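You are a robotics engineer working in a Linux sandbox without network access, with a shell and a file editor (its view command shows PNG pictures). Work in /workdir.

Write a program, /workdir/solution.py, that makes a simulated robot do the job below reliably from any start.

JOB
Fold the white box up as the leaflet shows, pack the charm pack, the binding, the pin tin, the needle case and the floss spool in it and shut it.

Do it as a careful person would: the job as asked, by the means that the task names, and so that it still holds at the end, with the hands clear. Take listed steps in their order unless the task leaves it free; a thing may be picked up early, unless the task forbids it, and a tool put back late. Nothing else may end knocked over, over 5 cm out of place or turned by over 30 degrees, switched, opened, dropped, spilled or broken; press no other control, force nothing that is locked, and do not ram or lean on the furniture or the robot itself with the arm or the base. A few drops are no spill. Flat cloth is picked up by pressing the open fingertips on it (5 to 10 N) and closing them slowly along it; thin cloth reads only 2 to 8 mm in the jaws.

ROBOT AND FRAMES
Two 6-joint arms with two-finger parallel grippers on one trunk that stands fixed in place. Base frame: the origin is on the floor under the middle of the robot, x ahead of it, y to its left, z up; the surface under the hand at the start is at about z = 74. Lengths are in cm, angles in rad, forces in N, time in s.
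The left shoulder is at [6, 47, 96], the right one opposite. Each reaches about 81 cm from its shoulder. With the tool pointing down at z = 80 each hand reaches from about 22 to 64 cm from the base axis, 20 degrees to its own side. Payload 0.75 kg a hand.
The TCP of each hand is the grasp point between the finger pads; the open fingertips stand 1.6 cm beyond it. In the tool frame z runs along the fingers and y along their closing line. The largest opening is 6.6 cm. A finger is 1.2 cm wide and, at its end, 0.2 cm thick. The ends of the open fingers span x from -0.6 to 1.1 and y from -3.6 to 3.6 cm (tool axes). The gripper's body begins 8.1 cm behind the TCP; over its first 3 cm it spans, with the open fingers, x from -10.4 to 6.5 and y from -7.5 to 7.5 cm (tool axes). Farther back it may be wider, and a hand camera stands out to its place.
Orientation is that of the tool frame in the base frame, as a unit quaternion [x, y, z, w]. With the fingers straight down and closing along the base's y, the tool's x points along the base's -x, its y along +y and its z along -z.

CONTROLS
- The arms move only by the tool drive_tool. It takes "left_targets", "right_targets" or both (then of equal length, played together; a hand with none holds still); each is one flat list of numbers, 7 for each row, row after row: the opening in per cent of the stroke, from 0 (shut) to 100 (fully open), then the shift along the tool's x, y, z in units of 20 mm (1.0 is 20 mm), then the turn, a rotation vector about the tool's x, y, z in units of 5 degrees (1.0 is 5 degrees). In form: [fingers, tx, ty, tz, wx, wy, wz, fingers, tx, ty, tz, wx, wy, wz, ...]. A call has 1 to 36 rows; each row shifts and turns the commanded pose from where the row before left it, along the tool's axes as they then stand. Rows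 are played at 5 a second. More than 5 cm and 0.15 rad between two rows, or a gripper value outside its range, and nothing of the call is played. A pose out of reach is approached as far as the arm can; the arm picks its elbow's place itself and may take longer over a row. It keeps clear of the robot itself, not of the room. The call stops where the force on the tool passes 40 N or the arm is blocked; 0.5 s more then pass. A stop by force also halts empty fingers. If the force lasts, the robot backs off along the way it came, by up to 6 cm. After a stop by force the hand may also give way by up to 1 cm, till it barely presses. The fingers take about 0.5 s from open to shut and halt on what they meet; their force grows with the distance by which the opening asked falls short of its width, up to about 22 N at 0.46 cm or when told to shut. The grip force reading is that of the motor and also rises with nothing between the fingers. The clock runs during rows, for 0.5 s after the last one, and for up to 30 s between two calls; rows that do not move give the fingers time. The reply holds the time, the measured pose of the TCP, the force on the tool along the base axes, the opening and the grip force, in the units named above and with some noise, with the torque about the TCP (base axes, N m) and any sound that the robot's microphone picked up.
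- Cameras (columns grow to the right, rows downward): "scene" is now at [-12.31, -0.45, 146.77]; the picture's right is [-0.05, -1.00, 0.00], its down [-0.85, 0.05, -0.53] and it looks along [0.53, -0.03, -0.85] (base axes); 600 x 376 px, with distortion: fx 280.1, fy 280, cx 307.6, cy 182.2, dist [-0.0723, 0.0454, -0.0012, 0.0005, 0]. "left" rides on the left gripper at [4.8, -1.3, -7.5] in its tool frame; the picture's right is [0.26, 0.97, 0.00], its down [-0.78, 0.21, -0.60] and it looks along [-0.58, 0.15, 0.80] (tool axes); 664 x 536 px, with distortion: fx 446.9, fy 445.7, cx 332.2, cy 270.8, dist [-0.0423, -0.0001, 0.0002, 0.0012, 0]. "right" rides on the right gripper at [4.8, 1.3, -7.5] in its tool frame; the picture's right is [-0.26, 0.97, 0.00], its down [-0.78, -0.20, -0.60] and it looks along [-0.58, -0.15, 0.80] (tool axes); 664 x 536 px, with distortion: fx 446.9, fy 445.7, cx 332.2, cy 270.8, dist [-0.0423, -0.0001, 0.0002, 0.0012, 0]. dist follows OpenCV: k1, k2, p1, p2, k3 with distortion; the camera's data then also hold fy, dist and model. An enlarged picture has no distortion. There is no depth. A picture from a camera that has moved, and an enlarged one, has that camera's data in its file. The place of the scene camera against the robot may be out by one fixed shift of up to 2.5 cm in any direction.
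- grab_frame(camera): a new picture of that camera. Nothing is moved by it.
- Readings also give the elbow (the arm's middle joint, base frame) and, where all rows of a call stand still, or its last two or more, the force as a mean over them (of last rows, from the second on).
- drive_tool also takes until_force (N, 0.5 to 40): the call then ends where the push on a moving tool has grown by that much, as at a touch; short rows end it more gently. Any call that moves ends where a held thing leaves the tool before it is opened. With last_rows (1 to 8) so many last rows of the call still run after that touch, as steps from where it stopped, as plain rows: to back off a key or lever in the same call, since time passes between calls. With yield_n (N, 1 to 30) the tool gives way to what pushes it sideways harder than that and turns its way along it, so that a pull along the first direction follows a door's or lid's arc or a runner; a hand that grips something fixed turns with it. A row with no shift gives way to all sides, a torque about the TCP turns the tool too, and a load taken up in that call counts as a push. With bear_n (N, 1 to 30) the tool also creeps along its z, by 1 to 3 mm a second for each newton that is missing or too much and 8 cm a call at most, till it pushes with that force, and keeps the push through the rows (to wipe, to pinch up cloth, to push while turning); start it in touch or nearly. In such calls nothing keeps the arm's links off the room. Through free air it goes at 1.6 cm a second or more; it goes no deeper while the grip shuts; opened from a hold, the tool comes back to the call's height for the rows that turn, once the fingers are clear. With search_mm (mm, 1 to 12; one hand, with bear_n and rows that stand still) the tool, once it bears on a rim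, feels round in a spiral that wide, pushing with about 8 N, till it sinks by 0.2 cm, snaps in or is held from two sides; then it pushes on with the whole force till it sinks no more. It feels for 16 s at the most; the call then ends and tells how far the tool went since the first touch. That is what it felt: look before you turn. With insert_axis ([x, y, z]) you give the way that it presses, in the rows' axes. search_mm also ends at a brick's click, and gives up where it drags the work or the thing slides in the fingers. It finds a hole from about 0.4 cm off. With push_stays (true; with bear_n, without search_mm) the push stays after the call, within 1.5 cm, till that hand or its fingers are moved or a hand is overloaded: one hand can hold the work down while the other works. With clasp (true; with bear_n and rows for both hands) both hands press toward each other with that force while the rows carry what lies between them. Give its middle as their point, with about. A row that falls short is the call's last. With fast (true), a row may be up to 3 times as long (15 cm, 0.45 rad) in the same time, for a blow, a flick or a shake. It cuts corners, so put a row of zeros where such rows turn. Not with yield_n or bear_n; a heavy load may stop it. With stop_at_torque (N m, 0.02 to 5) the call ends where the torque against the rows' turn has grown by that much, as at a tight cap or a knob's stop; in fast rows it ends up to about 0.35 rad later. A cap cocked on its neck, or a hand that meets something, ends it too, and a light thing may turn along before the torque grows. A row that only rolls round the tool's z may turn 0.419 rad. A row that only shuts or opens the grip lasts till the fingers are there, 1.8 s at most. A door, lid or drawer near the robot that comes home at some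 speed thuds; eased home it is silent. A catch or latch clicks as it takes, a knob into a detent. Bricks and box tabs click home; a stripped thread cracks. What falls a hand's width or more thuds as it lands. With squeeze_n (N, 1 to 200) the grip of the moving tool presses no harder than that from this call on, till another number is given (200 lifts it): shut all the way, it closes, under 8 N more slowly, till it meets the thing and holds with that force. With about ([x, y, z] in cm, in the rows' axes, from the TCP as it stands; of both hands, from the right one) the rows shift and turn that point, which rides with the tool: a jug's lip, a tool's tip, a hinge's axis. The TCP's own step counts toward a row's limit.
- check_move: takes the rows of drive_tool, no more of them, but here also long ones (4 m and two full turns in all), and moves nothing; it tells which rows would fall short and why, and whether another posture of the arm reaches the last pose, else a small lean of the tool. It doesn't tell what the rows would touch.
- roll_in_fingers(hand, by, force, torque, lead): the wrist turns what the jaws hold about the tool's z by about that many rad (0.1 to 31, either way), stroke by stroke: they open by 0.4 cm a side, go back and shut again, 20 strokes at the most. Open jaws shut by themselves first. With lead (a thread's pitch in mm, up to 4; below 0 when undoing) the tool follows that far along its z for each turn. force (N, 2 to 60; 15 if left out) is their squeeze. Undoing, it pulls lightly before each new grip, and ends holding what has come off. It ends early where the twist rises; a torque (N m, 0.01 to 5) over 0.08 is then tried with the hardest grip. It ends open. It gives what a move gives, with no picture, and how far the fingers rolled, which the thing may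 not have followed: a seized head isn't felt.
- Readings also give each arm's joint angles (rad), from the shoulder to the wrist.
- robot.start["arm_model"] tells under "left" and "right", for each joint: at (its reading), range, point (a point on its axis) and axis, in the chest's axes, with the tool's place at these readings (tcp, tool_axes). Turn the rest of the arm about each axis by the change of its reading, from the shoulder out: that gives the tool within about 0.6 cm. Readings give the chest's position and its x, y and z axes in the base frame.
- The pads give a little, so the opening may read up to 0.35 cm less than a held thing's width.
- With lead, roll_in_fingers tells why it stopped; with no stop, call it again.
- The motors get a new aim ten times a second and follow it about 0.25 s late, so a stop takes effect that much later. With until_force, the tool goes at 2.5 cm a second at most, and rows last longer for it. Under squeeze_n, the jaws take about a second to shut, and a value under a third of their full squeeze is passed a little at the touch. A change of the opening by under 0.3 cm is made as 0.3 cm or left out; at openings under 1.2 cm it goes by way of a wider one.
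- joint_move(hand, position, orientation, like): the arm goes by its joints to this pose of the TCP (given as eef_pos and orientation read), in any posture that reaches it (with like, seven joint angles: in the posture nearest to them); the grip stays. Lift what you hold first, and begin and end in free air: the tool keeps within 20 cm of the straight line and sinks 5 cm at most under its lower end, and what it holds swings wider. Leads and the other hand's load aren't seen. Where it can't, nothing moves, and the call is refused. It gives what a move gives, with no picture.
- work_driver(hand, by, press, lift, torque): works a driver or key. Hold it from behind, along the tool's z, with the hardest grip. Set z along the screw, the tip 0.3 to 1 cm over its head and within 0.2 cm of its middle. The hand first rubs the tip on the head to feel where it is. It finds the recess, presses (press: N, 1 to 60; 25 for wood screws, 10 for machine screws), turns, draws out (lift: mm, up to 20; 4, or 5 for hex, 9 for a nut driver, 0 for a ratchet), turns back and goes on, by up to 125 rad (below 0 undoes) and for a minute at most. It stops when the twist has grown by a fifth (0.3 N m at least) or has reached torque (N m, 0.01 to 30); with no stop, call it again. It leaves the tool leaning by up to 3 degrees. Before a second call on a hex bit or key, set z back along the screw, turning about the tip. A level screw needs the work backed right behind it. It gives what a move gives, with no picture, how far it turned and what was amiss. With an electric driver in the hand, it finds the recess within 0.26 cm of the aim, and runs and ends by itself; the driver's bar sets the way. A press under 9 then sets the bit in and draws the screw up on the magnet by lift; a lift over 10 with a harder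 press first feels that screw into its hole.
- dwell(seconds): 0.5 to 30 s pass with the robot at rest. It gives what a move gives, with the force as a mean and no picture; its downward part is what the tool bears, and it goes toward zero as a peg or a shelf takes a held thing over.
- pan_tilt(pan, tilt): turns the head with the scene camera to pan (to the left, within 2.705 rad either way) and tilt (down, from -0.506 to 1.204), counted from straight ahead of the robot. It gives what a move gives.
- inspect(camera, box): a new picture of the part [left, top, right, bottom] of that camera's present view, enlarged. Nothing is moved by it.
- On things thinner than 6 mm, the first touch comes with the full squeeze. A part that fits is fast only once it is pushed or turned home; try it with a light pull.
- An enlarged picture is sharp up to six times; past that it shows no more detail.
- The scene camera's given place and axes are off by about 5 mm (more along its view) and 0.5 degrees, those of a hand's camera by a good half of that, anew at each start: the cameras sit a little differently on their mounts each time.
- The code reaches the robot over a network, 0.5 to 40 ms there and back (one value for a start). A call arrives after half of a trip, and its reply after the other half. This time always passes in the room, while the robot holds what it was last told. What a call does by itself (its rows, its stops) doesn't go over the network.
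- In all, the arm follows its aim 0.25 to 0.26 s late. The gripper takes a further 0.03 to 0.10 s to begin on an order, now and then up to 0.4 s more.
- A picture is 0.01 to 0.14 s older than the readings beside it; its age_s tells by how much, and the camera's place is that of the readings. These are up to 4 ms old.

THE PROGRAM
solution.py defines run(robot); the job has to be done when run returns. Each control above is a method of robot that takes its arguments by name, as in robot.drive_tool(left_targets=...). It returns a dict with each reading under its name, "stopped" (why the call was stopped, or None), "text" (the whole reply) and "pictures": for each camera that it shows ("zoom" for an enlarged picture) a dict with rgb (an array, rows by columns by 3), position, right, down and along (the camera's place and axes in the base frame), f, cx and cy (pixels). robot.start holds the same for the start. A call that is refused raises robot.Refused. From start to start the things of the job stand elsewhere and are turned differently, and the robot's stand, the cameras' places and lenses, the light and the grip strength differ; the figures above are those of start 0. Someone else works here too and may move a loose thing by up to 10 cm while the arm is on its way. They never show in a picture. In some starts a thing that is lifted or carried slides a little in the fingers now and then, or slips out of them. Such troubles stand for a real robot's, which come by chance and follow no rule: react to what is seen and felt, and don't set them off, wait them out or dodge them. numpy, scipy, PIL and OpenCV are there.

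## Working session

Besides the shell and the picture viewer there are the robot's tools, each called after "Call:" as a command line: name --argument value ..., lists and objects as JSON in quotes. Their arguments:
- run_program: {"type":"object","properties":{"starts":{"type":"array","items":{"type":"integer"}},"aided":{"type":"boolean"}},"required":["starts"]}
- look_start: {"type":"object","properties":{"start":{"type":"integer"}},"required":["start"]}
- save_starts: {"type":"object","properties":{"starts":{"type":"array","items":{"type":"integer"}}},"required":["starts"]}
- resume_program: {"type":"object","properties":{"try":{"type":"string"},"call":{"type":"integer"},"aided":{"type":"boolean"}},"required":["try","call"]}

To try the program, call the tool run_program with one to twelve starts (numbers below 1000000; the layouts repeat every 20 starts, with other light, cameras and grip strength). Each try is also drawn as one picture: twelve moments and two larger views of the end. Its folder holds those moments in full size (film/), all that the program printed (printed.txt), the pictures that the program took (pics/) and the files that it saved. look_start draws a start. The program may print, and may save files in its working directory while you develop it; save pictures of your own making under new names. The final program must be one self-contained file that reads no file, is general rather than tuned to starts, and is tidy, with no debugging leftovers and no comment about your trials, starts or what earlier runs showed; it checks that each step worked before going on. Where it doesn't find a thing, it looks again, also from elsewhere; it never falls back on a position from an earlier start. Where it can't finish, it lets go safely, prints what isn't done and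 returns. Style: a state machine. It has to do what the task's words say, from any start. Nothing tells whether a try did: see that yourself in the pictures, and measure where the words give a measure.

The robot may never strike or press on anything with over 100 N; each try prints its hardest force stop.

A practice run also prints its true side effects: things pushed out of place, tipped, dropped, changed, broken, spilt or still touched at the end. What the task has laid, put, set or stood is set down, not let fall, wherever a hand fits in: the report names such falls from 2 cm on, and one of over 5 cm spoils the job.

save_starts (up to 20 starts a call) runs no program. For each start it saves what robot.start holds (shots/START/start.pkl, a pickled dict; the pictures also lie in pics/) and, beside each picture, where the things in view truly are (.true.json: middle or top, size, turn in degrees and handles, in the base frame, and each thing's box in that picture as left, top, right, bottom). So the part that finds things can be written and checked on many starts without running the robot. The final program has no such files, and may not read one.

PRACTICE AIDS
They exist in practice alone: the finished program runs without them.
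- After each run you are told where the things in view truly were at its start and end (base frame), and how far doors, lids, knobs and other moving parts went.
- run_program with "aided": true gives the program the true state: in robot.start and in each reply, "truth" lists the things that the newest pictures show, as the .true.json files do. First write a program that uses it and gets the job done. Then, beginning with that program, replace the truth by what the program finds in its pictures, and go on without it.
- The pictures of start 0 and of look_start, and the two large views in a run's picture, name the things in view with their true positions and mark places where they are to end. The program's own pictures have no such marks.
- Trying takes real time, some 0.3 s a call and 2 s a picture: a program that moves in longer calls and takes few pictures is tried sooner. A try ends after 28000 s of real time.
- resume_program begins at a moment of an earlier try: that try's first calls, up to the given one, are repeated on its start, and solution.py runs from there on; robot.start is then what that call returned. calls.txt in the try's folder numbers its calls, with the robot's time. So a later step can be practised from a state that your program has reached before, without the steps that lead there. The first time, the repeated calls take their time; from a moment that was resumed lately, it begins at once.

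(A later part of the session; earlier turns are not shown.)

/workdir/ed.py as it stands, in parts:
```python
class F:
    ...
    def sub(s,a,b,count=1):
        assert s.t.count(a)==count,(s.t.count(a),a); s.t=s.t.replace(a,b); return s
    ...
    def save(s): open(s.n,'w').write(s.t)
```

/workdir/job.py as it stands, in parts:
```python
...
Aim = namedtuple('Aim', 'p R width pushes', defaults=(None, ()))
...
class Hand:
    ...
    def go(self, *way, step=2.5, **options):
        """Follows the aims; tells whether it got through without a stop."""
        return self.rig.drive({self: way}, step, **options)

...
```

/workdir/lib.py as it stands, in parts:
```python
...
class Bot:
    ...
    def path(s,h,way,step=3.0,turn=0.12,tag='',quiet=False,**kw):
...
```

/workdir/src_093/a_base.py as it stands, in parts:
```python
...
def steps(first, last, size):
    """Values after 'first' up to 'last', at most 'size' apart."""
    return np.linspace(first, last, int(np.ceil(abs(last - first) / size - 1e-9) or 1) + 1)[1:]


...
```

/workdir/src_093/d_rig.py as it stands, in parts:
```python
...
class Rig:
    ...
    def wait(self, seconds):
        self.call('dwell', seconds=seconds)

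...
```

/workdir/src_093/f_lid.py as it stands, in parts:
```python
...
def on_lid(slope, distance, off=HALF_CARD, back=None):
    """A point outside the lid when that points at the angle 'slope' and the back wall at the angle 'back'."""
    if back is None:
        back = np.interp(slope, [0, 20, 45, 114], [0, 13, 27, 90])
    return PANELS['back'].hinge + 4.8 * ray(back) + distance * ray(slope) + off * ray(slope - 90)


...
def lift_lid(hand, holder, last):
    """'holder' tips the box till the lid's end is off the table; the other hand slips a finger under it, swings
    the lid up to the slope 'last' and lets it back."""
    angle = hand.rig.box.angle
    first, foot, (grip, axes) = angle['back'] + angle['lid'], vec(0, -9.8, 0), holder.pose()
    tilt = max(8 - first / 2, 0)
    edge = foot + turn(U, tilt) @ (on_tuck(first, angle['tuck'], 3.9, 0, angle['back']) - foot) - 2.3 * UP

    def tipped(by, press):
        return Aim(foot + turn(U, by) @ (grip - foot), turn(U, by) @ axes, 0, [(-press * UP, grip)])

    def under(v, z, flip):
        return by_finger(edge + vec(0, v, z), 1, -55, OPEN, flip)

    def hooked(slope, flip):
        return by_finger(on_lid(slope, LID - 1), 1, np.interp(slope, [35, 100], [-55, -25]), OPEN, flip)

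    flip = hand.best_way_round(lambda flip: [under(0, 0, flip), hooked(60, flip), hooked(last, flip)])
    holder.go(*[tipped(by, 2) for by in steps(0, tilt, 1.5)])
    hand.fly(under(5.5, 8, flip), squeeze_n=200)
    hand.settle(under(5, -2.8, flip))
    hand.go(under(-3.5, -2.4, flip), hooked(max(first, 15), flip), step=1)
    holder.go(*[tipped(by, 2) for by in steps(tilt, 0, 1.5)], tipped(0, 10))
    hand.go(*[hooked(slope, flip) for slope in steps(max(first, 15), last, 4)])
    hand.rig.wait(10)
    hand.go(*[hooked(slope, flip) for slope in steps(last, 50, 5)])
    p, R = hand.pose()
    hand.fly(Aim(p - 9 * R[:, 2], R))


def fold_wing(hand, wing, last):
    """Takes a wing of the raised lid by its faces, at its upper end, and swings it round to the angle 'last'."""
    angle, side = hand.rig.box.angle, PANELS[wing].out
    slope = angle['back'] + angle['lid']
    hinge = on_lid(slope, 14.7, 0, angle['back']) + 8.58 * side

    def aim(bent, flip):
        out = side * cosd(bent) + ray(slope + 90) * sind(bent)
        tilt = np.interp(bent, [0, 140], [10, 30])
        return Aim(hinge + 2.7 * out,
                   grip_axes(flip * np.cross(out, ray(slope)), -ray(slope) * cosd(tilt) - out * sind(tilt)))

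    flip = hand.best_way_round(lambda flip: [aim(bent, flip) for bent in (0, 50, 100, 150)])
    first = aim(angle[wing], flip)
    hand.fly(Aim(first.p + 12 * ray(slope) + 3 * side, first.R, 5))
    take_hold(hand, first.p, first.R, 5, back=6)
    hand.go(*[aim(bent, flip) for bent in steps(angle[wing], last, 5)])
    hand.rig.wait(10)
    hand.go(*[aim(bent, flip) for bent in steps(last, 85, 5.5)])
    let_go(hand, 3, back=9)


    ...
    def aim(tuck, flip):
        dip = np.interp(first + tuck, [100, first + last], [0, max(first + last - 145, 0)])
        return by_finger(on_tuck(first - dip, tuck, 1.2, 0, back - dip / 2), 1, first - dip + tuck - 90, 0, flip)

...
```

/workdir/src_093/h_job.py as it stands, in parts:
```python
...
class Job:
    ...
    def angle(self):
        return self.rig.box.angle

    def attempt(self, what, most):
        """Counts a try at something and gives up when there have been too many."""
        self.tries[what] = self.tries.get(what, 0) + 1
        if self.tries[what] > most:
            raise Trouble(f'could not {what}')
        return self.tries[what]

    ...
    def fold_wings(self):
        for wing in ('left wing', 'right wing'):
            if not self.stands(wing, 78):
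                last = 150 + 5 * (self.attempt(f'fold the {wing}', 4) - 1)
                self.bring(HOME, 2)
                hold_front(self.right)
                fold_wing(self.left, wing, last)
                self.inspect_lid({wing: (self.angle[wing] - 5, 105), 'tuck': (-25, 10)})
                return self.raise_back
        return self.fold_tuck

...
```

```bash
cd /workdir && python3 show.py 094_start216 370 470; ls runs/094_start216 runs/094_start216/film; ls runs/094_start216/pics | tail -40
```

```text
##### 094_start216
[370] fold_wing l p=[-14.2 27.6 26.2] e=[0. 0.1 0.2] F=[4 0 2] w=4.98 g=0 | tilt1 
[371] take_hold l p=[-12.5 24.1 20.7] e=[-0.1 -0.2 -0.1] F=[0 2 3] w=4.98 g=0 | tilt1 
[372] take_hold l p=[-11.2 21.3 15.8] e=[0. 0.2 0.] F=[0 1 4] w=4.98 g=0 | tilt1 
[373] take_hold l p=[-11.3 20.9 15.7] e=[0. -0.1 -0.1] F=[0 0 5] w=0.19 g=33 | tilt1 
[374] fold_wing l p=[-6.3 19.8 16.6] e=[-0.1 -0.1 0.1] F=[-8 2 -1] w=0.19 g=33 | box[33. 12.9 -4.] tilt2 Fw=90 Wt=82 Bw=49 LW=144 Lid=13 Tk=-29 
[375] fold_wing dwell | tilt2 LW=146 
[376] fold_wing l p=[-8.8 19.1 17.3] e=[0. 0.3 0.1] F=[7 0 -1] w=0.19 g=33 | box[33.2 12.6 -4.] tilt2 Bw=48 LW=83 Lid=7 Tk=-14 
[377] let_go l p=[-9.2 20.4 26.3] e=[-0.1 -0.2 0.1] F=[-1 0 -4] w=3.0 g=0 | tilt1 
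[378] let_go r p=[-4.3 -9.6 9.9] e=[-0. -0.1 0.3] F=[0 0 -4] w=3.53 g=0 | box[33.3 12.7 -4.7] Fw=90 Iw=97 
[379] inspect_lid r p=[2.3 -38.5 28.1] e=[0.2 -0.2 0.1] F=[5 5 2] w=3.53 g=0 | Bw=41 Lid=12 
 LOOK 4.6s place=[34.4 12.2 -5.7] err=[1.15 -0.49 -0.74] Bw=42(+1) Fw=90(+0) Iw=100(+3) LB=85(-1) LF=90(+0) Ls=90(-0) LW=81(-2) Lid=11(-2) RB=87(+0) RF=90(+0) Rs=89(+1) W
== raise_back @381
== fold_wings @381
[382] take_hold r p=[-4.2 -9.3 9.1] e=[0. -0. -0.3] F=[-3 -13 1] w=3.53 g=0 | 
[383] take_hold r p=[-2.9 -9.5 2.4] e=[0.1 -0.2 -0.1] F=[-1 1 2] w=3.53 g=0 | 
[384] take_hold r p=[-3. -9.3 2.5] e=[0. 0. 0.] F=[-4 -12 2] w=0.84 g=33 | Iw=98 
[385] hold_front r p=[-3.1 -9.3 2.3] e=[-0.1 -0. -0.2] F=[-3 -10 9] w=0.84 g=33 | box[33.1 12.8 -4.4] 
[386] fold_wing l p=[14.4 29.7 24.6] e=[0.1 0.2 0.] F=[-12 -3 -3] w=4.98 g=0 | 
[387] take_hold l p=[12.4 25.7 19.5] e=[0.1 -0.1 -0.2] F=[12 0 0] w=4.98 g=0 | 
[388] take_hold l p=[11.2 22.1 15.2] e=[-0.1 -0.1 0.2] F=[1 0 3] w=4.98 g=0 | Bw=40 
[389] take_hold l p=[11.3 22.4 14.9] e=[-0. 0.2 -0.1] F=[-8 0 0] w=0.23 g=32 | box[33.1 12.8 -5.] Bw=47 Lid=8 RW=1 
[390] fold_wing l p=[6.2 21.4 15.9] e=[-0. 0.3 0.] F=[8 -2 0] w=0.19 g=33 | Bw=35 Lid=17 RW=148 Tk=-24 
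[391] fold_wing dwell | Bw=37 Lid=16 
[392] fold_wing l p=[9. 20.7 16.5] e=[0.2 0.7 -0.1] F=[-8 2 0] w=0.19 g=33 | Bw=44 Lid=8 RW=85 Tk=1 
[393] let_go l p=[9.4 23.3 25.1] e=[0.2 0.3 -0.1] F=[0 -1 -4] w=3.04 g=0 | 
[394] let_go r p=[-4.4 -9.1 8.9] e=[-0.2 0.1 -0.4] F=[1 2 -5] w=3.5 g=0 | Iw=97 
[395] inspect_lid r p=[2.4 -38.6 28.2] e=[-0. -0.5 0.2] F=[-1 0 -4] w=3.5 g=0 | Bw=42 Lid=12 
 LOOK 4.5s place=[34.3 12.4 -6.2] err=[1.24 -0.42 -1.15] Bw=42(+0) Fw=90(+0) Iw=100(+3) LB=85(-1) LF=90(+0) Ls=90(-0) LW=81(-2) Lid=12(-1) RB=87(+0) RF=90(+0) Rs=90(+1) R
== raise_back @397
== fold_wings @397
== fold_tuck @397
[398] take_hold r p=[-4.1 -9.3 9.1] e=[0.1 0. -0.3] F=[-3 -14 0] w=3.5 g=0 | 
[399] take_hold r p=[-2.8 -9.5 2.6] e=[0.2 -0.2 0.1] F=[0 3 2] w=3.5 g=0 | 
[400] take_hold r p=[-2.8 -9.4 2.5] e=[0.2 -0.1 0.] F=[0 0 7] w=0.84 g=33 | Iw=98 
[401] hold_front r p=[-2.8 -9.4 2.5] e=[-0. -0. -0.] F=[-2 -7 14] w=0.84 g=33 | 
[402] take_hold l p=[-0.2 28.9 24.5] e=[-0.2 0. -0.] F=[1 0 2] w=6.61 g=0 | 
[403] take_hold l p=[-0.1 24.8 19.] e=[-0.1 0.1 0.1] F=[2 0 4] w=6.61 g=0 | 
[404] take_hold l p=[0. 24.7 18.8] e=[0. -0. -0.1] F=[1 3 3] w=0.19 g=33 | Lid=15 Tk=-3 
[405] fold_tuck l p=[0.2 27.5 13.3] e=[0.2 -0.5 0.1] F=[-6 1 1] w=0.19 g=34 | box[33.1 13. -5.] Bw=24 Lid=13 Tk=105 
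[406] fold_tuck dwell | 
[407] fold_tuck l p=[0.2 24.8 18.2] e=[0.2 0.1 0.1] F=[2 -1 -5] w=0.19 g=33 | Bw=37 Lid=15 Tk=57 
[408] let_go l p=[0.2 22.4 24.8] e=[0. -0.1 -0.] F=[0 0 -5] w=4.48 g=0 | Bw=36 
[409] let_go r p=[-4.1 -9.2 8.8] e=[-0.1 0.1 -0.6] F=[1 0 -5] w=3.53 g=0 | box[33. 12.8 -5.] Iw=97 Bw=35 
[410] inspect_lid r p=[2.7 -38.6 28.1] e=[-0.1 -0.3 0.1] F=[2 3 -1] w=3.53 g=0 | LB=85 
 LOOK 3.3s place=[34.2 12.4 -5.6] err=[1.19 -0.43 -0.61] Bw=35(+0) Fw=90(+0) Iw=100(+3) LB=85(-0) LF=90(+0) Ls=90(-0) LW=81(-2) Lid=14(-1) RB=87(+0) RF=90(+0) Rs=90(+1) R
== set_lid @412
[413] take_hold r p=[-4.6 -9.6 8.7] e=[-0.4 -0.3 -0.7] F=[-3 -13 1] w=3.53 g=0 | box[33. 12.8 -4.4] 
[414] take_hold r p=[-2.4 -9.3 2.8] e=[0.6 -0. 0.3] F=[1 1 3] w=3.53 g=0 | 
[415] take_hold r p=[-3.2 -9.3 2.3] e=[-0.2 0. -0.2] F=[1 2 4] w=3.53 g=0 | 
[416] take_hold r p=[-3.1 -9.5 2.4] e=[-0.1 -0.2 -0.1] F=[-3 -7 0] w=0.84 g=33 | Iw=98 
[417] hold_front r p=[-3.2 -9.4 2.2] e=[-0. 0.1 -0.2] F=[4 12 6] w=0.84 g=33 | 
[418] swing_lid l p=[-0. 24.7 14.7] e=[-0. -0.2 0.] F=[1 0 3] w=6.57 g=0 | 
[419] swing_lid l p=[0. 23. 14.7] e=[0. 0. 0.] F=[8 1 -2] w=6.57 g=0 | 
[420] swing_lid l p=[0.1 -0.9 20.5] e=[0.1 0.1 -0.5] F=[-6 6 0] w=6.57 g=0 | Bw=87 Lid=30 
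[421] swing_lid l p=[0.1 -0.5 19.3] e=[0.1 0.1 -0.4] F=[-6 5 0] w=3.91 g=0 | Lid=33 Tk=63 
[422] let_go r p=[-4. -9.2 5.5] e=[-0.2 0.3 -0.2] F=[4 14 -3] w=2.51 g=0 | box[33. 12.6 -4.] Iw=97 Tk=65 
[423] swing_lid r p=[-3.8 -19.3 7.7] e=[0.2 -0.1 0.1] F=[2 10 -2] w=2.51 g=0 | 
[424] swing_lid r p=[2.2 -38.5 28.] e=[-0.4 -0.2 0.] F=[-1 1 -4] w=2.51 g=0 | 
[425] swing_lid l p=[1.7 -6.6 15.7] e=[1.7 1.2 6.9] F=[6 -7 5] w=3.72 g=3 STOP in row 13 (left hand): the force on the tool passed its limit at 41 N (the reading | box[34
[426] swing_lid dwell | 
[427] swing_lid l p=[1.7 -6.9 15.5] e=[1.7 -12. -5.3] F=[0 -1 4] w=3.76 g=4 STOP in row 5 (left hand): the force on the tool passed its limit at 40 N (the readings | box[
[428] swing_lid l p=[1.8 -0.7 23.2] e=[0. 0.1 -0.4] F=[7 -8 2] w=6.61 g=0 | box[34.1 9.6 -5.] LB=88 Bw=69 Lid=28 Tk=62 
[429] inspect_lid r p=[2.5 -38.5 27.4] e=[-0.1 -0.2 -0.6] F=[-5 -5 -3] w=2.51 g=0 | Ls=89 
 LOOK 2.8s place=[35.3 9.3 -6.3] err=[1.2 -0.32 -1.35] Bw=41(+1) Fw=90(+0) Iw=100(+2) LB=85(+1) LF=90(+0) Ls=88(-1) LW=81(+4) Lid=19(-0) RB=87(+0) RF=90(+0) Rs=90(+1) RW=
== set_lid @431
[432] take_hold r p=[-4.2 -9.3 9.3] e=[0. -0. -0.1] F=[-3 -11 0] w=3.5 g=0 | 
[433] take_hold r p=[-2.8 -9.2 2.5] e=[0.2 0.1 0.] F=[-1 1 4] w=3.5 g=0 | 
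[434] take_hold r p=[-2.8 -9.4 2.1] e=[0.2 -0.1 -0.4] F=[5 13 -1] w=0.84 g=33 | box[34.1 9.7 -5.6] Iw=99 
[435] carry r p=[-3.4 -7. 2.1] e=[0. 0. 0.] F=[-4 -12 2] w=0.84 g=33 | box[33.6 12.2 -4.4] 
[436] let_go r p=[-4.7 -7.1 8.6] e=[-0. -0. -0.4] F=[1 2 -5] w=3.5 g=0 | Wt=81 Iw=98 
[437] bring r p=[1.1 -38. 28.] e=[-0.4 -0.2 -0.] F=[-1 1 -3] w=3.5 g=0 | 
 LOOK 0.8s place=[34.8 12.1 -5.1] err=[1.2 -0.2 -1.13] Bw=42(+2) Fw=90(+0) Iw=100(+2) LB=85(+1) LF=90(+0) Ls=88(-0) LW=81(+4) Lid=18(-1) RB=87(+0) RF=90(+0) Rs=89(+1) RW=
[440] take_hold r p=[-4. -9.4 9.3] e=[0.3 -0.1 -0.1] F=[-3 -14 1] w=3.5 g=0 | 
[441] take_hold r p=[-2.9 -9.3 2.4] e=[0.1 -0. -0.1] F=[0 0 1] w=3.5 g=0 | 
[442] take_hold r p=[-2.9 -9.4 2.3] e=[0.1 -0.1 -0.2] F=[1 5 2] w=0.84 g=33 | box[33.7 12.6 -4.7] Iw=99 
[443] hold_front r p=[-2.9 -9.4 2.3] e=[-0. 0. -0.] F=[1 2 13] w=0.84 g=33 | 
[444] swing_lid l p=[-0.1 22. 17.6] e=[-0.1 -0.1 0.1] F=[1 0 3] w=6.61 g=0 | 
[445] swing_lid l p=[-0.1 20.1 17.2] e=[-0.1 -0. -0.3] F=[2 1 1] w=6.61 g=0 | 
[446] swing_lid l p=[-0. 20. 17.7] e=[-0. -0.1 0.2] F=[1 -1 -4] w=6.61 g=0 | 
[447] swing_lid l p=[0.2 -0.7 20.7] e=[0.2 0.3 -0.3] F=[-6 5 0] w=6.61 g=0 | Bw=84 Lid=33 
[448] swing_lid l p=[0.3 -0.3 19.3] e=[0.3 0.3 -0.3] F=[-6 5 0] w=3.91 g=0 | Lid=35 
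[449] let_go r p=[-3.7 -9.5 5.2] e=[-0.2 -0.1 -0.6] F=[1 0 -5] w=2.51 g=0 | box[33.6 12.1 -4.] Iw=98 Bw=82 Lid=36 Tk=66 
[450] swing_lid r p=[-3.3 -19.3 7.6] e=[0.4 0.2 0.4] F=[3 10 -4] w=2.51 g=0 | 
[451] swing_lid r p=[1.2 -38.4 28.1] e=[-0.4 -0.3 0.1] F=[0 0 -5] w=2.51 g=0 | LB=89 Bw=83 
[452] swing_lid l p=[2.1 -6.6 13.3] e=[2.1 1.1 4.6] F=[8 -11 1] w=3.88 g=2 STOP in row 15 (left hand): the force on the tool passed its limit at 40 N (the reading | box[3
[453] swing_lid dwell | Lid=44 Tk=139 
[454] swing_lid l p=[-0. 5.6 21.] e=[-0. 0.5 0.3] F=[8 -4 -2] w=3.65 g=2 | box[32.9 5.9 -4.1] tilt11 LB=86 Bw=48 Lid=20 Tk=142 
[455] swing_lid l p=[-0.1 12.2 29.4] e=[-0.1 0.6 0.4] F=[1 -1 -4] w=6.61 g=0 | box[32.8 7.3 -4.] Bw=43 Lid=22 Tk=84 
[456] inspect_lid r p=[1.5 -38.2 27.5] e=[-0.1 -0.1 -0.5] F=[-4 -5 -3] w=2.51 g=0 | 
 LOOK 6.1s place=[34. 6.8 -5.4] err=[1.15 -0.49 -1.37] Bw=43(+0) Fw=90(+0) Iw=100(+2) LB=85(+0) LF=90(+0) Ls=88(-1) LW=81(+6) Lid=21(-0) RB=87(+0) RF=90(+0) Rs=90(+1) RW=
== set_lid @460
[461] take_hold r p=[-3.9 -9.4 9.3] e=[0.3 -0.1 -0.1] F=[-3 -9 1] w=3.53 g=0 | 
[462] take_hold r p=[-2.9 -9.2 2.6] e=[0.1 0.1 0.1] F=[0 2 3] w=3.53 g=0 | 
[463] take_hold r p=[-2.9 -9.2 2.4] e=[0.1 0.1 -0.1] F=[-1 2 3] w=0.84 g=33 | Iw=99 
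[464] carry r p=[-2.5 -4.1 2.4] e=[-0. 0. -0.] F=[-5 -13 3] w=0.84 g=33 | box[33.6 12.5 -4.7] 
[465] let_go r p=[-4. -4.3 8.6] e=[-0.3 -0.1 -0.7] F=[0 0 -5] w=3.53 g=0 | 
[466] bring r p=[1.5 -37.8 28.4] e=[-0. 0.1 0.4] F=[1 3 -2] w=3.53 g=0 | box[33.6 12.5 -4.] 
 LOOK 0.8s place=[34.8 12. -5.6] err=[1.22 -0.51 -1.6] Bw=41(-1) Fw=90(+0) Iw=100(+2) LB=85(+0) LF=90(+0) Ls=89(-0) LW=81(+6) Lid=23(+2) RB=87(+0) RF=90(+0) Rs=89(+1) RW=
[469] take_hold r p=[-4.2 -9.8 8.6] e=[0. -0.5 -0.8] F=[-4 -11 0] w=3.53 g=0 | box[33.6 12.5 -4.7] 
[470] take_hold r p=[-2.9 -9.4 2.6] e=[0.1 -0.1 0.1] F=[0 2 2] w=3.53 g=0 | 
runs/094_start216:
calls.txt
film
film.png
log.txt
looks.pkl
pics
printed.txt
solution.py
state_0034.pkl
state_0044.pkl
state_0054.pkl
state_0064.pkl
state_0077.pkl
state_0093.pkl
state_0111.pkl
state_0122.pkl
state_0141.pkl
state_0154.pkl
state_0171.pkl
state_0196.pkl
state_0223.pkl
state_0235.pkl
state_0257.pkl
state_0293.pkl
state_0321.pkl
state_0338.pkl
state_0363.pkl
state_0381.pkl
state_0397.pkl
state_0412.pkl
state_0431.pkl
state_0460.pkl
state_0488.pkl
state_0514.pkl
state_0542.pkl
state_0559.pkl
state_0576.pkl
state_0594.pkl
state_0611.pkl
state_0615.pkl
state_0643.pkl
states.txt

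runs/094_start216/film:
00_0s.png
01_39s.png
02_90s.png
03_126s.png
04_193s.png
05_304s.png
06_421s.png
07_656s.png
08_792s.png
09_937s.png
10_1155s.png
11_1304s.png
584_zoom.json
584_zoom.png
585_zoom.json
585_zoom.png
587_right.json
587_right.png
601_zoom.json
601_zoom.png
602_zoom.json
602_zoom.png
604_right.json
604_right.png
619_zoom.json
619_zoom.png
620_zoom.json
620_zoom.png
622_right.json
622_right.png
636_zoom.json
636_zoom.png
637_zoom.json
637_zoom.png
639_right.json
639_right.png
654_zoom.json
654_zoom.png
655_zoom.json
655_zoom.png
657_right.json
657_right.png
672_zoom.json
672_zoom.png
673_zoom.json
673_zoom.png
700_zoom.json
700_zoom.png
701_zoom.json
701_zoom.png
702_zoom.json
702_zoom.png
```

```bash
cd /workdir && grep -n "^\[425\]\|^\[427\]\|^\[452\]\|^\[426\]" runs/094_start216/log.txt; sed -n 1,12p runs/094_start216/calls.txt; grep -n "^ *42[0-9]" runs/094_start216/calls.txt | cut -c1-300; python3 show.py 094 | grep "####\|set_lid\|fold_wings\|fold_tuck" | cut -c1-500
```

```text
488:[425] swing_lid:1124 l p=[ 1.7 -6.6 15.7] e=[1.7 1.2 6.9] F=[ 6 -7  5] w=3.72 g=3 STOP in row 13 (left hand): the force on the tool passed its limit at 41 N (the reading | box[34.3  9.5 -5. ] Bw=90 LW=78 Lid=42 Tk=93 
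489:[426] swing_lid:1125 dwell | 
490:[427] swing_lid:1126 l p=[ 1.7 -6.9 15.5] e=[  1.7 -12.   -5.3] F=[ 0 -1  4] w=3.76 g=4 STOP in row 5 (left hand): the force on the tool passed its limit at 40 N (the readings | box[34.4  9.3 -5. ] Bw=91 LW=77 Tk=96 
518:[452] swing_lid:1124 l p=[ 2.1 -6.6 13.3] e=[2.1 1.1 4.6] F=[  8 -11   1] w=3.88 g=2 STOP in row 15 (left hand): the force on the tool passed its limit at 40 N (the reading | box[35.   6.7 -3.8] Bw=87 LW=75 Lid=45 Tk=135 
1 1.4 s drive_tool
2 3.3 s drive_tool
3 4.4 s pan_tilt
4 4.5 s grab_frame
5 4.5 s inspect
6 4.8 s inspect
7 6.6 s drive_tool
8 6.6 s grab_frame
9 9.3 s drive_tool
10 9.4 s grab_frame
11 11.6 s drive_tool
12 11.6 s grab_frame
420:420 862.7 s drive_tool
421:421 864.8 s drive_tool
422:422 866.5 s drive_tool
423:423 867.9 s drive_tool
424:424 870.2 s drive_tool
425:425 873.3 s drive_tool
426:426 888.8 s dwell
427:427 890.2 s drive_tool
428:428 891.5 s drive_tool
429:429 892.3 s drive_tool
##### 094_start204
fold_wings: @470 LW85(-4)^146 Lid14(-3) Tk-9(-5)
fold_wings: @486 Bw40(+0)^49 Lid9(+0) RW84(+2)^142 Tk-14(-4)
fold_wings: @503
fold_tuck: @503 Bw35(+2) Lid13(-1) Tk58(+3)^108 E0.2,0.3,-0.5
set_lid: @518 Bw51(+5)^90 Lid45(-5)^76 Tk63(+11)^74 E0.2,0.0,-0.9 @536
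##### 094_start205
fold_wings: @377 LW84(-4)^147 Lid14(-1) Tk-15(-14)
fold_wings: @393 RW85(+4)^144
fold_wings: @409
fold_tuck: @409 Bw32(+3)^43 Lid17(-2) Tk59(+1)^107
set_lid: @424 Bw50(+6)^91 LW87(-7) Lid45(-6)^76 Tk63(+4)^72 @442
##### 094_start216
fold_wings: @363 LW83(-2)^146 Lid13(-2) Tk-14(+0)
fold_wings: @381 RW86(+0)^148
fold_wings: @397
fold_tuck: @397 Bw35(+0) Tk57(-1)^105
set_lid: @412 !425F !427F Bw40(+1)^91 LW77(+4) Lid19(+0)^42 Tk62(-1)^96 @431 mv E1.2,-0.2,-1.1 !452F Bw43(+0)^87 Tk84(-2)^142 E1.1,-0.5,-1.4 @460 mv !480F !482H @488 mv !508F !510F Bw40(+30)^89 Lid20(+17)^45 Tk84(+12)^122 E1.2,1.0,-1.2 @514
##### 094_start217
fold_wings: @370 LW86(-3)^148 Lid16(-1) Tk-17(-2)
fold_wings: @387 Lid13(-1) RW83(+2)^145
fold_wings: @404
fold_tuck: @404 Bw31(+0) Lid18(+1) Tk57(+0)^108
set_lid: @419 Bw51(+4)^90 Lid46(-5)^76 RW86(-1) Tk63(+4) @438
##### 094_start218
fold_wings: @395 LW86(-4)^146 Lid15(+0) Tk-7(-2)
fold_wings: @413 RW85(+3)^144 Tk-16(-11)
fold_wings: @430
fold_tuck: @430 Bw31(+0)^40 Lid20(+0) Tk58(-2)^107 E0.1,0.0,0.1
set_lid: @447 Bw51(+3)^91 Lid46(-4)^76 Tk63(+3) @465
##### 094_start219
fold_wings: @356 LW85(-2)^146 Lid14(+0) Tk-15(-2)
fold_wings: @372 RW84(+1)^146
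fold_wings: @389
fold_tuck: @389 Bw34(-1) Tk59(+0)^108
set_lid: @404 Bw51(+3)^91 Lid44(-4)^74 RW87(-2) Tk65(+4)^122 @423
```

```bash
cd /workdir && grep -h "swing_lid:9[0-9]\|swing_lid:10[0-9]" runs/09[0-4]*/log.txt runs/08[4-9]*/log.txt | head -0; for d in runs/08[4-9]* runs/09[0-4]*; do [ -f $d/log.txt ] && grep -A7 "let_go.*" $d/log.txt >/dev/null; n=$(grep -n "swing_lid.* dwell" $d/log.txt | head -1 | cut -d: -f1); [ -n "$n" ] && echo $d && sed -n "$((n-1)),$((n+1))p" $d/log.txt | cut -c1-200; done
```

```text
runs/084_start1
[493] swing_lid:1128 l p=[ 0.1 -7.1  8.3] e=[ 0.1  0.4 -0.2] F=[-9 14  2] w=3.45 g=0 | box[34.3 13.7 -7. ] Bw=90 LW=88 Lid=75 RW=88 Tk=78 
[494] swing_lid:1129 dwell | Tk=75 
[495] swing_lid:1130 l p=[ 0.   5.5 20.2] e=[ 0.   0.4 -0.2] F=[ 8 -4  0] w=3.45 g=0 | box[34.2 15.  -7. ] LB=90 Bw=61 Lid=54 RW=86 Tk=67 
runs/084_start3
[562] swing_lid:1128 l p=[ 0.2 -7.3  8.2] e=[ 0.2  0.5 -0.6] F=[-8 13  2] w=3.93 g=1 | box[33.6 11.4 -9. ] Bw=91 Lid=76 LW=87 RW=87 Tk=68 
[563] swing_lid:1129 dwell | Tk=65 
[564] swing_lid:1130 l p=[ 0.1  5.4 20.4] e=[ 0.1  0.3 -0.4] F=[ 7 -4  1] w=3.91 g=0 | box[33.6 12.2 -8.8] LB=87 Bw=61 Lid=52 
runs/084_start8
[446] swing_lid:1128 l p=[ 0.1 -7.4  8.2] e=[ 0.1  0.3 -0.5] F=[-9 13  1] w=3.92 g=0 | box[35.3 12.9 -8. ] Bw=91 LW=88 Lid=76 RW=87 Tk=70 
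[447] swing_lid:1129 dwell | Tk=67 
[448] swing_lid:1130 l p=[ 0.   5.2 20.4] e=[ 0.   0.1 -0.4] F=[ 8 -4  0] w=3.89 g=0 | box[35.3 13.8 -8.8] LB=88 Bw=61 Lid=52 Tk=63 
runs/085_start10
[496] swing_lid:1123 l p=[ 0.1 -7.4  8.7] e=[ 0.1  0.4 -0.1] F=[-8 14  1] w=3.92 g=0 | box[33.8 11.2 -8. ] Bw=90 LW=87 Lid=74 Tk=74 RW=87 
[497] swing_lid:1124 dwell | Tk=71 
[498] swing_lid:1125 l p=[ 0.1  5.5 21. ] e=[0.1 0.4 0.2] F=[ 8 -5  0] w=3.9 g=0 | box[33.6 11.7 -8.2] LB=87 Bw=60 Lid=50 Tk=67 
runs/085_start7
[466] swing_lid:1123 l p=[ 0.1 -7.5  8.1] e=[ 0.1  0.3 -0.6] F=[-9 13  1] w=3.96 g=0 | Bw=91 Lid=76 LW=87 RW=87 Tk=64 
[467] swing_lid:1124 dwell | Bw=90 
[468] swing_lid:1125 l p=[ 0.   5.3 20.4] e=[ 0.   0.2 -0.4] F=[ 8 -2 -1] w=3.94 g=0 | box[34.7 13.9 -7.8] LB=87 Bw=61 Lid=52 RW=85 Tk=63 
runs/087_start11
[434] swing_lid:1123 l p=[ 0.3 -7.1  8. ] e=[ 0.3  0.4 -0.5] F=[-11  16   1] w=3.5 g=0 | box[35.2 12.3 -8. ] Bw=91 LW=87 Lid=77 RW=87 Tk=77 
[435] swing_lid:1124 dwell | Tk=75 
[436] swing_lid:1125 l p=[ 0.1  5.4 20. ] e=[ 0.1  0.3 -0.4] F=[ 9 -4  1] w=3.47 g=0 | box[35.2 13.6 -9. ] LB=87 Bw=61 Lid=55 RW=86 Tk=67 
runs/087_start12
[431] swing_lid:1123 l p=[ 0.2 -7.2  8.1] e=[ 0.2  0.6 -0.7] F=[-7 12  1] w=3.9 g=0 | box[33.6 12.4 -8. ] Bw=91 Lid=76 LW=88 RW=87 Tk=71 
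[432] swing_lid:1124 dwell | Tk=67 
[433] swing_lid:1125 l p=[-0.1  5.3 20.4] e=[-0.1  0.1 -0.4] F=[ 7 -4  0] w=3.9 g=0 | box[33.5 13.4 -8.5] LB=88 Bw=61 Lid=52 Tk=64 
runs/087_start13
[419] swing_lid:1123 l p=[ 0.4 -7.5  8.3] e=[ 0.4  0.4 -0.5] F=[-7 11  1] w=3.88 g=0 | box[34.2 13.1 -7. ] Bw=90 LW=87 Lid=76 RW=87 Tk=67 
[420] swing_lid:1124 dwell | 
[421] swing_lid:1125 l p=[ 0.2  5.5 20.4] e=[ 0.2  0.3 -0.4] F=[ 8 -3 -1] w=3.88 g=0 | box[34.2 13.9 -7.6] LB=87 Bw=60 Lid=52 Tk=64 
runs/087_start14
[427] swing_lid:1123 l p=[ 0.2 -7.5  8.2] e=[ 0.2  0.4 -0.5] F=[-7 10  2] w=3.93 g=0 | box[33.5 13.9 -7. ] Bw=90 LW=88 Lid=76 RW=87 Tk=69 
[428] swing_lid:1124 dwell | Tk=67 
[429] swing_lid:1125 l p=[-0.1  5.3 20.4] e=[-0.1  0.1 -0.4] F=[ 8 -4  0] w=3.91 g=0 | box[33.4 14.8 -7.2] LB=87 Bw=61 Lid=52 Tk=64 
runs/087_start15
[414] swing_lid:1123 l p=[ 0.4 -7.6  8.2] e=[ 0.4  0.2 -0.5] F=[-8 11  1] w=3.91 g=0 | box[33.5 12.6 -6. ] Bw=91 Lid=75 LW=88 RW=87 
[415] swing_lid:1124 dwell | Tk=66 
[416] swing_lid:1125 l p=[ 0.3  5.1 20.6] e=[ 0.3 -0.  -0.3] F=[ 7 -4 -1] w=3.91 g=0 | box[33.4 13.5 -5.6] LB=87 Bw=61 Lid=52 RW=85 Tk=63 
runs/094_start204
[530] swing_lid:1124 l p=[ 0.2 -7.2  8.2] e=[ 0.2  0.6 -0.5] F=[-8 12  2] w=3.68 g=0 | box[34.3 14.1 -7. ] Bw=90 Lid=76 LW=88 RW=87 Tk=72 
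[531] swing_lid:1125 dwell | Tk=68 
[532] swing_lid:1126 l p=[-0.   5.5 20.3] e=[-0.   0.4 -0.4] F=[ 8 -4  0] w=3.67 g=0 | box[34.3 15.1 -7.2] Bw=61 Lid=53 LW=87 RW=85 Tk=64 
runs/094_start205
[436] swing_lid:1124 l p=[ 0.3 -7.6  8.1] e=[ 0.3  0.2 -0.6] F=[-7 13  2] w=3.97 g=0 | box[34.9 12.4 -6. ] Bw=91 Lid=76 LW=88 RW=87 Tk=71 
[437] swing_lid:1125 dwell | Bw=90 Tk=68 
[438] swing_lid:1126 l p=[-0.   5.2 20.3] e=[-0.   0.1 -0.4] F=[ 8 -4 -1] w=3.94 g=0 | box[34.7 13.5 -6.9] LB=88 Bw=61 Lid=52 RW=86 Tk=64 
runs/094_start216
[425] swing_lid:1124 l p=[ 1.7 -6.6 15.7] e=[1.7 1.2 6.9] F=[ 6 -7  5] w=3.72 g=3 STOP in row 13 (left hand): the force on the tool passed its limit at 41 N (the reading | box[34.3  9.5 -5. ] Bw=90 LW
[426] swing_lid:1125 dwell | 
[427] swing_lid:1126 l p=[ 1.7 -6.9 15.5] e=[  1.7 -12.   -5.3] F=[ 0 -1  4] w=3.76 g=4 STOP in row 5 (left hand): the force on the tool passed its limit at 40 N (the readings | box[34.4  9.3 -5. ] Bw
runs/094_start217
[432] swing_lid:1124 l p=[ 0.2 -7.4  8.1] e=[ 0.2  0.5 -0.6] F=[-9 11  1] w=3.94 g=0 | box[34.7 13.4 -9. ] Bw=90 LW=87 Lid=76 RW=87 Tk=70 
[433] swing_lid:1125 dwell | Tk=67 
[434] swing_lid:1126 l p=[-0.1  5.3 20.5] e=[-0.1  0.1 -0.3] F=[ 8 -3 -1] w=3.94 g=0 | box[ 34.6  14.3 -10.1] LB=87 Bw=61 Lid=53 Tk=63 
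runs/094_start218
[459] swing_lid:1124 l p=[ 0.3 -7.4  8.2] e=[ 0.3  0.4 -0.6] F=[-8 11  2] w=3.89 g=0 | box[34.4 13.1 -6. ] Bw=91 LW=87 Lid=76 RW=87 Tk=66 
[460] swing_lid:1125 dwell | Tk=65 
[461] swing_lid:1126 l p=[ 0.1  5.3 20.5] e=[ 0.1  0.2 -0.3] F=[ 8 -3 -1] w=3.87 g=0 | box[34.3 14.  -7.2] Bw=61 LB=87 Lid=53 RW=86 Tk=63 
runs/094_start219
[417] swing_lid:1124 l p=[ 0.4 -7.6  8.5] e=[ 0.4  0.2 -0.2] F=[-8 11  1] w=3.8 g=0 | box[34.4 13.3 -6. ] Bw=90 Lid=74 LW=88 RW=87 Tk=70 
[418] swing_lid:1125 dwell | Bw=91 Tk=69 
[419] swing_lid:1126 l p=[ 0.3  5.3 20.6] e=[ 0.3  0.2 -0.2] F=[ 8 -4 -1] w=3.8 g=0 | box[34.2 14.  -6.3] Bw=61 Lid=51 Tk=65 
```

```bash
cd /workdir && cat ed.py solution.py && python3 - <<'E'
from ed import F
F('src/f_lid.py').sub("hinge = on_lid(slope, 14.7, 0, angle['back']) + 8.58 * side","hinge = on_lid(slope, 14.9, 0, angle['back']) + 8.58 * side").sub(
"tilt = np.interp(bent, [0, 140], [10, 30])","tilt = np.interp(bent, [0, 150], [15, 42])").sub("Aim(hinge + 2.7 * out,","Aim(hinge + 2.8 * out,").sub(
"""    hand.rig.wait(10)
    hand.go(*[aim(bent, flip) for bent in steps(last, 85, 5.5)])""","""    hand.rig.wait(25)
    hand.go(*[aim(bent, flip) for bent in steps(last, 88, 5.5)])""").save()
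F('src/h_job.py').sub("last = 150 + 5 * (self.attempt(f'fold the {wing}', 4) - 1)","last = 156 + 5 * (self.attempt(f'fold the {wing}', 4) - 1)").save()
E
python3 build.py; cat > solution.py <<'E'
import sys; sys.path.insert(0,'/workdir'); import dev
def run(robot): dev.run(robot, until='pack')
E
```

```text
class F:
    def __init__(s,n): s.n='/workdir/'+n; s.t=open(s.n).read()
    def sub(s,a,b,count=1):
        assert s.t.count(a)==count,(s.t.count(a),a); s.t=s.t.replace(a,b); return s
    def cut(s,a,b,new):
        i=s.t.index(a); j=s.t.index(b,i) if b else len(s.t); s.t=s.t[:i]+new+s.t[j:]; return s
    def save(s): open(s.n,'w').write(s.t)
import sys; sys.path.insert(0,'/workdir')
import dev
def run(robot): dev.run(robot)
```

Call:
resume_program --try "runs/094_start216" --call 363 --aided true

```text
start 216: the program ran to its end; ended at 928 s after 68 calls; force stops 0; side effects: none; picture: runs/095_start216/film.png
truly, at the start (base frame, cm): white box middle [41.7, 22.3, 74.1], turned 0.0 degrees; charm pack middle [50.6, -9.0, 75.7], turned -86.0 degrees; white box inside top [41.7, 22.5, 74.3], turned 0.0 degrees; binding middle [45.6, -16.5, 75.9], turned -90.0 degrees; pin tin middle [40.6, -8.5, 75.7], turned -90.0 degrees; needle case middle [31.6, -10.0, 75.6], turned -96.0 degrees; floss spool middle [36.1, -17.0, 76.0], turned -90.0 degrees; white box left front ear middle [30.2, 10.1, 74.1], turned to -0.0 degrees (shut 90.0, open 0.0); white box left side middle [30.2, 22.4, 74.1], turned to 0.0 degrees (shut 90.0, open 0.0); white box front wall middle [41.7, 10.3, 74.1], turned to -0.0 degrees (shut 90.0, open 0.0); white box wall top middle [41.7, 7.5, 74.1], turned to -0.0 degrees (shut 90.0, open 0.0); kit box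 parts board middle [41.6, -12.5, 74.4], turned -90.0 degrees; white box inner wall middle [41.7, 4.8, 74.1], turned to 0.0 degrees (shut 90.0, open 0.0); white box left back ear middle [30.2, 34.4, 74.1], turned to 0.0 degrees (shut 90.0, open 0.0); white box right front ear middle [53.3, 10.1, 74.1], turned to -0.0 degrees (shut 90.0, open 0.0); white box right side middle [53.3, 22.3, 74.1], turned to 0.0 degrees (shut 90.0, open 0.0)
truly, at the end (base frame, cm): white box middle [32.9, 14.4, 74.1], turned -4.0 degrees; charm pack middle [50.6, -9.0, 75.7], turned -86.0 degrees; white box inside top [32.9, 14.6, 74.3], turned -4.0 degrees; binding middle [45.6, -16.5, 75.9], turned -90.0 degrees; pin tin middle [40.6, -8.5, 75.7], turned -90.0 degrees; needle case middle [31.6, -10.0, 75.6], turned -96.0 degrees; floss spool middle [36.1, -17.0, 76.0], turned -90.0 degrees; white box lid flap middle [33.6, 24.6, 96.9], turned to 63.4 degrees (shut 90.0, open 0.0); white box lid middle [33.8, 26.7, 87.0], turned to 42.6 degrees (shut 90.0, open 0.0); white box right lid wing middle [42.4, 24.2, 87.2], turned to 87.8 degrees (shut 90.0, open 0.0); white box left lid wing middle [24.9, 25.5, 87.2], turned to 87.8 degrees (shut 90.0, open 0.0); white box back wall middle [33.7, 25.6, 76.0], turned to 49.9 degrees (shut 90.0, open 0.0); white box right back ear middle [40.0, 23.4, 76.6], turned to 86.7 degrees (shut 90.0, open 0.0); white box left back ear middle [27.1, 24.3, 76.5], turned to 86.9 degrees (shut 90.0, open 0.0); kit box parts board middle [41.6, -12.5, 74.4], turned -90.0 degrees; white box right side middle [42.0, 13.7, 76.6], turned to 88.9 degrees (shut 90.0, open 0.0)
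truly, parts that move: white box left front ear turns from 90 (shut) to 0 (open) degrees: -0 at the start, -51.9 to 151.6 on the way, 89.6 at the end; white box left side turns from 90 (shut) to 0 (open) degrees: 0 at the start, 0 to 152.6 on the way, 89.9 at the end; white box front wall turns from 90 (shut) to 0 (open) degrees: -0 at the start, -3.1 to 90.6 on the way, 89.5 at the end; white box wall top turns from 90 (shut) to 0 (open) degrees: -0 at the start, -1.2 to 97.3 on the way, 81.6 at the end; white box inner wall turns from 90 (shut) to 0 (open) degrees: 0 at the start, -0.6 to 107.8 on the way, 97.4 at the end; white box left back ear turns from 90 (shut) to 0 (open) degrees: 0 at the start, -51.8 to 144.1 on the way, 86.9 at the end; white box right front ear turns from 90 (shut) to 0 (open) degrees: -0 at the start, -42.5 to 149 on the way, 89.6 at the end; white box right side turns from 90 (shut) to 0 (open) degrees: 0 at the start, 0 to 150.1 on the way, 88.9 at the end
resumed (np.float64(0.0020000000000000018), -94, '094_start216', 363)
pack 431 [32.9 14.4 -4. ] LF=90 Ls=90 Fw=90 Wt=82 Iw=97 LB=87 RF=90 Rs=89 Bw=50 LW=88 Lid=43 RB=87 RW=88 Tk=63
```

```bash
cd /workdir && python3 show.py 095 363 431
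```

```text
##### 095_start216
[364] take_hold r p=[-4.3 -9.7 9.] e=[-0. -0.4 -0.4] F=[-3 -12 0] w=3.5 g=0 | box[33.4 12.8 -4.4] LF=90 Ls=90 Fw=90 Wt=81 Iw=98 LB=86 RF=90 Rs=89 Bw=41 Lid=17 RB=87 Tk=1 
[365] take_hold r p=[-2.9 -9.4 2.3] e=[0.1 -0.1 -0.2] F=[-4 -11 2] w=3.5 g=0 | 
[366] take_hold r p=[-2.8 -9.2 2.3] e=[0.2 0.1 -0.2] F=[5 14 0] w=0.84 g=33 | box[33.3 13. -4.1] tilt1 Iw=99 
[367] hold_front r p=[-3. -9.2 2.2] e=[-0.2 0.1 -0.1] F=[-1 -6 10] w=0.84 g=33 | box[33.1 13. -4.4] 
[368] fold_wing l p=[-14.3 27.5 26.3] e=[0.1 -0.1 0.2] F=[3 1 2] w=4.98 g=0 | 
[369] take_hold l p=[-13.1 24.4 20.7] e=[-0.1 0.1 -0.1] F=[1 3 2] w=4.98 g=0 | 
[370] take_hold l p=[-11.4 21.2 15.9] e=[-0.1 0. -0.] F=[1 0 4] w=4.98 g=0 | 
[371] take_hold l p=[-11.4 21.2 15.8] e=[-0. -0. -0.2] F=[-2 -3 0] w=0.19 g=33 | 
[372] fold_wing l p=[-6. 20.6 16.7] e=[-0. 0.4 0.1] F=[-13 5 -1] w=0.23 g=33 | box[33.5 13.1 -6.] tilt2 Bw=60 LW=150 Lid=-2 Tk=-49 
[373] fold_wing dwell | box[33.9 12.8 -6.] tilt2 Fw=90 Bw=61 Lid=-4 
[374] fold_wing l p=[-8.4 19.4 17.7] e=[0.3 0.6 0.2] F=[6 0 0] w=0.19 g=33 | box[33.6 13. -4.] tilt2 Bw=58 LW=87 Tk=-21 
[375] let_go l p=[-8.5 19.6 26.8] e=[0.1 0.1 0.1] F=[-1 0 -4] w=3.0 g=0 | tilt1 Fw=90 
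[376] let_go r p=[-3.7 -9.5 8.9] e=[-0. -0.2 -0.2] F=[0 0 -5] w=3.53 g=0 | Iw=97 
[377] inspect_lid r p=[2. -38.2 28.4] e=[-0.1 0.1 0.4] F=[3 3 0] w=3.53 g=0 | Bw=37 Lid=2 
 LOOK 4.3s place=[34.8 12.5 -5.3] err=[1.21 -0.48 -1.3] Bw=37(+0) Fw=90(+0) Iw=100(+3) LB=85(-1) LF=90(+0) Ls=90(-0) LW=85(-3) Lid=1(-1) RB=87(+0) RF=90(+0) Rs=90(+1) Wt=
== raise_back @379
== fold_wings @379
[380] take_hold r p=[-4.5 -9.6 8.7] e=[-0.3 -0.3 -0.7] F=[-3 -13 1] w=3.53 g=0 | 
[381] take_hold r p=[-2.7 -9.3 2.7] e=[0.3 -0. 0.2] F=[-5 -12 2] w=3.53 g=0 | 
[382] take_hold r p=[-2.9 -9.5 1.9] e=[0.1 -0.2 -0.6] F=[4 14 -4] w=3.53 g=0 | 
[383] take_hold r p=[-3.1 -9.3 2.5] e=[-0.1 -0. 0.] F=[1 0 -5] w=3.53 g=0 | 
[384] take_hold r p=[-3.1 -9.1 2.6] e=[-0.1 0.2 0.1] F=[5 15 0] w=0.84 g=33 | box[33.7 13.2 -4.4] tilt1 Iw=98 
[385] hold_front r p=[-3.4 -9.2 2.5] e=[-0.3 -0.1 -0.1] F=[-2 -12 7] w=0.84 g=33 | box[33.4 13.1 -4.7] 
[386] fold_wing l p=[14.6 34.6 19.9] e=[0.2 0.1 0.1] F=[-12 -4 0] w=4.98 g=0 | 
[387] take_hold l p=[12.9 29.5 15.5] e=[-0. -0.1 -0.4] F=[12 3 -2] w=4.98 g=0 | 
[388] take_hold l p=[11.2 25.1 12.3] e=[-0.1 -0.1 0.] F=[11 2 -3] w=4.98 g=0 | 
[389] take_hold l p=[11.5 25.2 12.5] e=[0.1 0.1 0.1] F=[-9 -2 1] w=0.23 g=33 | tilt1 Fw=90 Bw=48 Lid=-4 RW=1 
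[390] fold_wing l p=[6.2 24.7 13.5] e=[0.2 0.2 0.3] F=[0 0 4] w=0.19 g=33 | box[33.4 13.3 -4.] Fw=90 Bw=33 Lid=5 RW=151 Tk=-40 
[391] fold_wing dwell | Lid=4 
[392] fold_wing l p=[8.8 24. 14.6] e=[0.1 0.6 0.1] F=[-9 1 -1] w=0.19 g=33 | box[33.4 13.3 -5.] Bw=46 Lid=-8 RW=88 Tk=-27 
[393] let_go l p=[8.9 27.2 23.2] e=[0. 0.2 0.1] F=[1 0 -4] w=3.04 g=0 | 
[394] let_go r p=[-4.6 -9. 9.5] e=[-0.1 0.1 0.1] F=[0 1 -4] w=3.5 g=0 | Iw=98 
[395] inspect_lid r p=[1.7 -38.9 28.5] e=[-0.1 -0.4 0.5] F=[5 4 1] w=3.5 g=0 | Bw=38 Lid=-3 
 LOOK 4.3s place=[34.6 12.8 -6.1] err=[1.22 -0.47 -1.06] Bw=38(-0) Fw=90(+0) Iw=100(+2) LB=85(-1) LF=90(+0) Ls=90(-0) LW=85(-3) Lid=-3(+0) RB=87(+0) RF=90(+0) Rs=90(+1) R
== raise_back @397
== fold_wings @397
== fold_tuck @397
[398] take_hold r p=[-4.3 -9.5 8.7] e=[-0.1 -0.2 -0.7] F=[-4 -13 0] w=3.5 g=0 | 
[399] take_hold r p=[-2.7 -9.4 2.8] e=[0.3 -0.1 0.3] F=[1 1 3] w=3.5 g=0 | 
[400] take_hold r p=[-3.1 -9.3 2.3] e=[-0.1 0. -0.2] F=[1 0 2] w=3.5 g=0 | 
[401] take_hold r p=[-3.1 -9.4 2.2] e=[-0.1 -0.1 -0.3] F=[1 5 0] w=0.84 g=33 | Iw=99 
[402] hold_front r p=[-3.1 -9.4 2.1] e=[-0. 0. -0.1] F=[5 8 10] w=0.84 g=33 | 
[403] take_hold l p=[0.2 36.2 15.] e=[0.2 -0.2 0.1] F=[-4 -5 3] w=6.54 g=0 | 
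[404] take_hold l p=[-0.1 29.5 13.9] e=[-0.1 0.1 0.1] F=[6 4 -5] w=6.54 g=0 | 
[405] take_hold l p=[-0. 29.4 13.8] e=[-0. -0. -0.] F=[5 4 0] w=0.19 g=33 | Bw=40 Lid=-0 Tk=-30 
[406] fold_tuck l p=[0. 27.5 13.5] e=[0. -0.2 -0.1] F=[-4 2 1] w=0.19 g=32 | box[33. 13.5 -3.] Bw=33 Lid=2 Tk=108 
[407] fold_tuck dwell | tilt1 Bw=34 
[408] fold_tuck l p=[0. 28.7 14.9] e=[0. 0.6 0.1] F=[8 -1 0] w=0.19 g=33 | box[32.9 13.5 -4.] Tk=58 
[409] let_go l p=[-0.2 27.9 21.7] e=[-0.2 0. -0.1] F=[1 1 -5] w=4.48 g=0 | Bw=35 
[410] let_go r p=[-4.9 -9.4 8.6] e=[-0.3 -0.1 -0.4] F=[0 1 -4] w=3.53 g=0 | Iw=98 
[411] inspect_lid r p=[2.7 -38.9 28.1] e=[0.2 -0.2 0.1] F=[0 0 -4] w=3.53 g=0 | 
 LOOK 3.9s place=[34.6 13. -4.6] err=[1.66 -0.52 -0.59] Bw=23(-12) Fw=90(+0) Iw=100(+2) LB=85(-0) LF=90(+0) Ls=84(-6) LW=85(-3) Lid=14(+13) RB=87(+0) RF=90(+0) Rs=95(+6) 
== set_lid @413
[414] take_hold r p=[-4.4 -9.3 9.2] e=[-0.2 0. -0.2] F=[-4 -12 0] w=3.53 g=0 | 
[415] take_hold r p=[-2.8 -9.3 2.6] e=[0.2 0. 0.1] F=[0 1 2] w=3.53 g=0 | 
[416] take_hold r p=[-2.9 -9.3 2.3] e=[0.1 -0. -0.2] F=[-4 -13 1] w=0.84 g=33 | Iw=98 
[417] hold_front r p=[-2.9 -9.3 2.3] e=[-0. 0. -0.1] F=[-3 -11 13] w=0.84 g=33 | 
[418] swing_lid l p=[-0.1 27.3 11.6] e=[-0.1 -0.3 0.5] F=[0 1 4] w=6.57 g=0 | 
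[419] swing_lid l p=[-0.1 25.5 10.9] e=[-0.1 0. -0.2] F=[7 3 -3] w=6.57 g=0 | 
[420] swing_lid l p=[0.1 -0.8 20.5] e=[0.1 0.3 -0.5] F=[-6 6 0] w=6.61 g=0 | Bw=90 Lid=26 
[421] swing_lid l p=[0.1 -0.3 19.4] e=[0.1 0.2 -0.4] F=[-5 5 0] w=3.84 g=1 | Lid=29 Tk=65 
[422] let_go r p=[-3.6 -9. 5.4] e=[-0.2 0.3 -0.3] F=[5 15 -3] w=2.51 g=0 | Iw=98 Tk=67 
[423] swing_lid r p=[-3.4 -19.2 7.6] e=[0.2 -0.2 0.2] F=[4 9 -2] w=2.51 g=0 | 
[424] swing_lid r p=[1.2 -39.2 28.] e=[-0.4 -0.2 0.] F=[0 1 -3] w=2.51 g=0 | 
[425] swing_lid l p=[0.2 -7.6 8.1] e=[0.2 0.3 -0.7] F=[-7 11 3] w=3.84 g=0 | box[33.1 13.7 -4.] Lid=72 
[426] swing_lid dwell | Bw=92 Tk=65 
[427] swing_lid l p=[0. 5.3 20.4] e=[0. 0.1 -0.5] F=[7 -3 -1] w=3.84 g=0 | box[32.9 14.4 -4.4] LB=88 Bw=61 Lid=50 Tk=64 
[428] swing_lid l p=[-0.1 11.2 28.1] e=[-0.2 -0.1 -0.3] F=[0 -1 -5] w=6.61 g=0 | Bw=50 Lid=43 
[429] inspect_lid r p=[1.7 -39.1 27.9] e=[0.2 -0.1 -0.1] F=[-4 -6 -3] w=2.51 g=0 | 
 LOOK 2.7s place=[34.6 13.9 -5.1] err=[1.69 -0.5 -1.14] Bw=44(-6) Fw=90(+0) Iw=100(+3) LB=85(-2) LF=90(+0) Ls=84(-6) LW=85(-3) Lid=48(+6) RB=87(+0) RF=90(+0) Rs=95(+6) RW
== set_lid @431
== END pack 431
```

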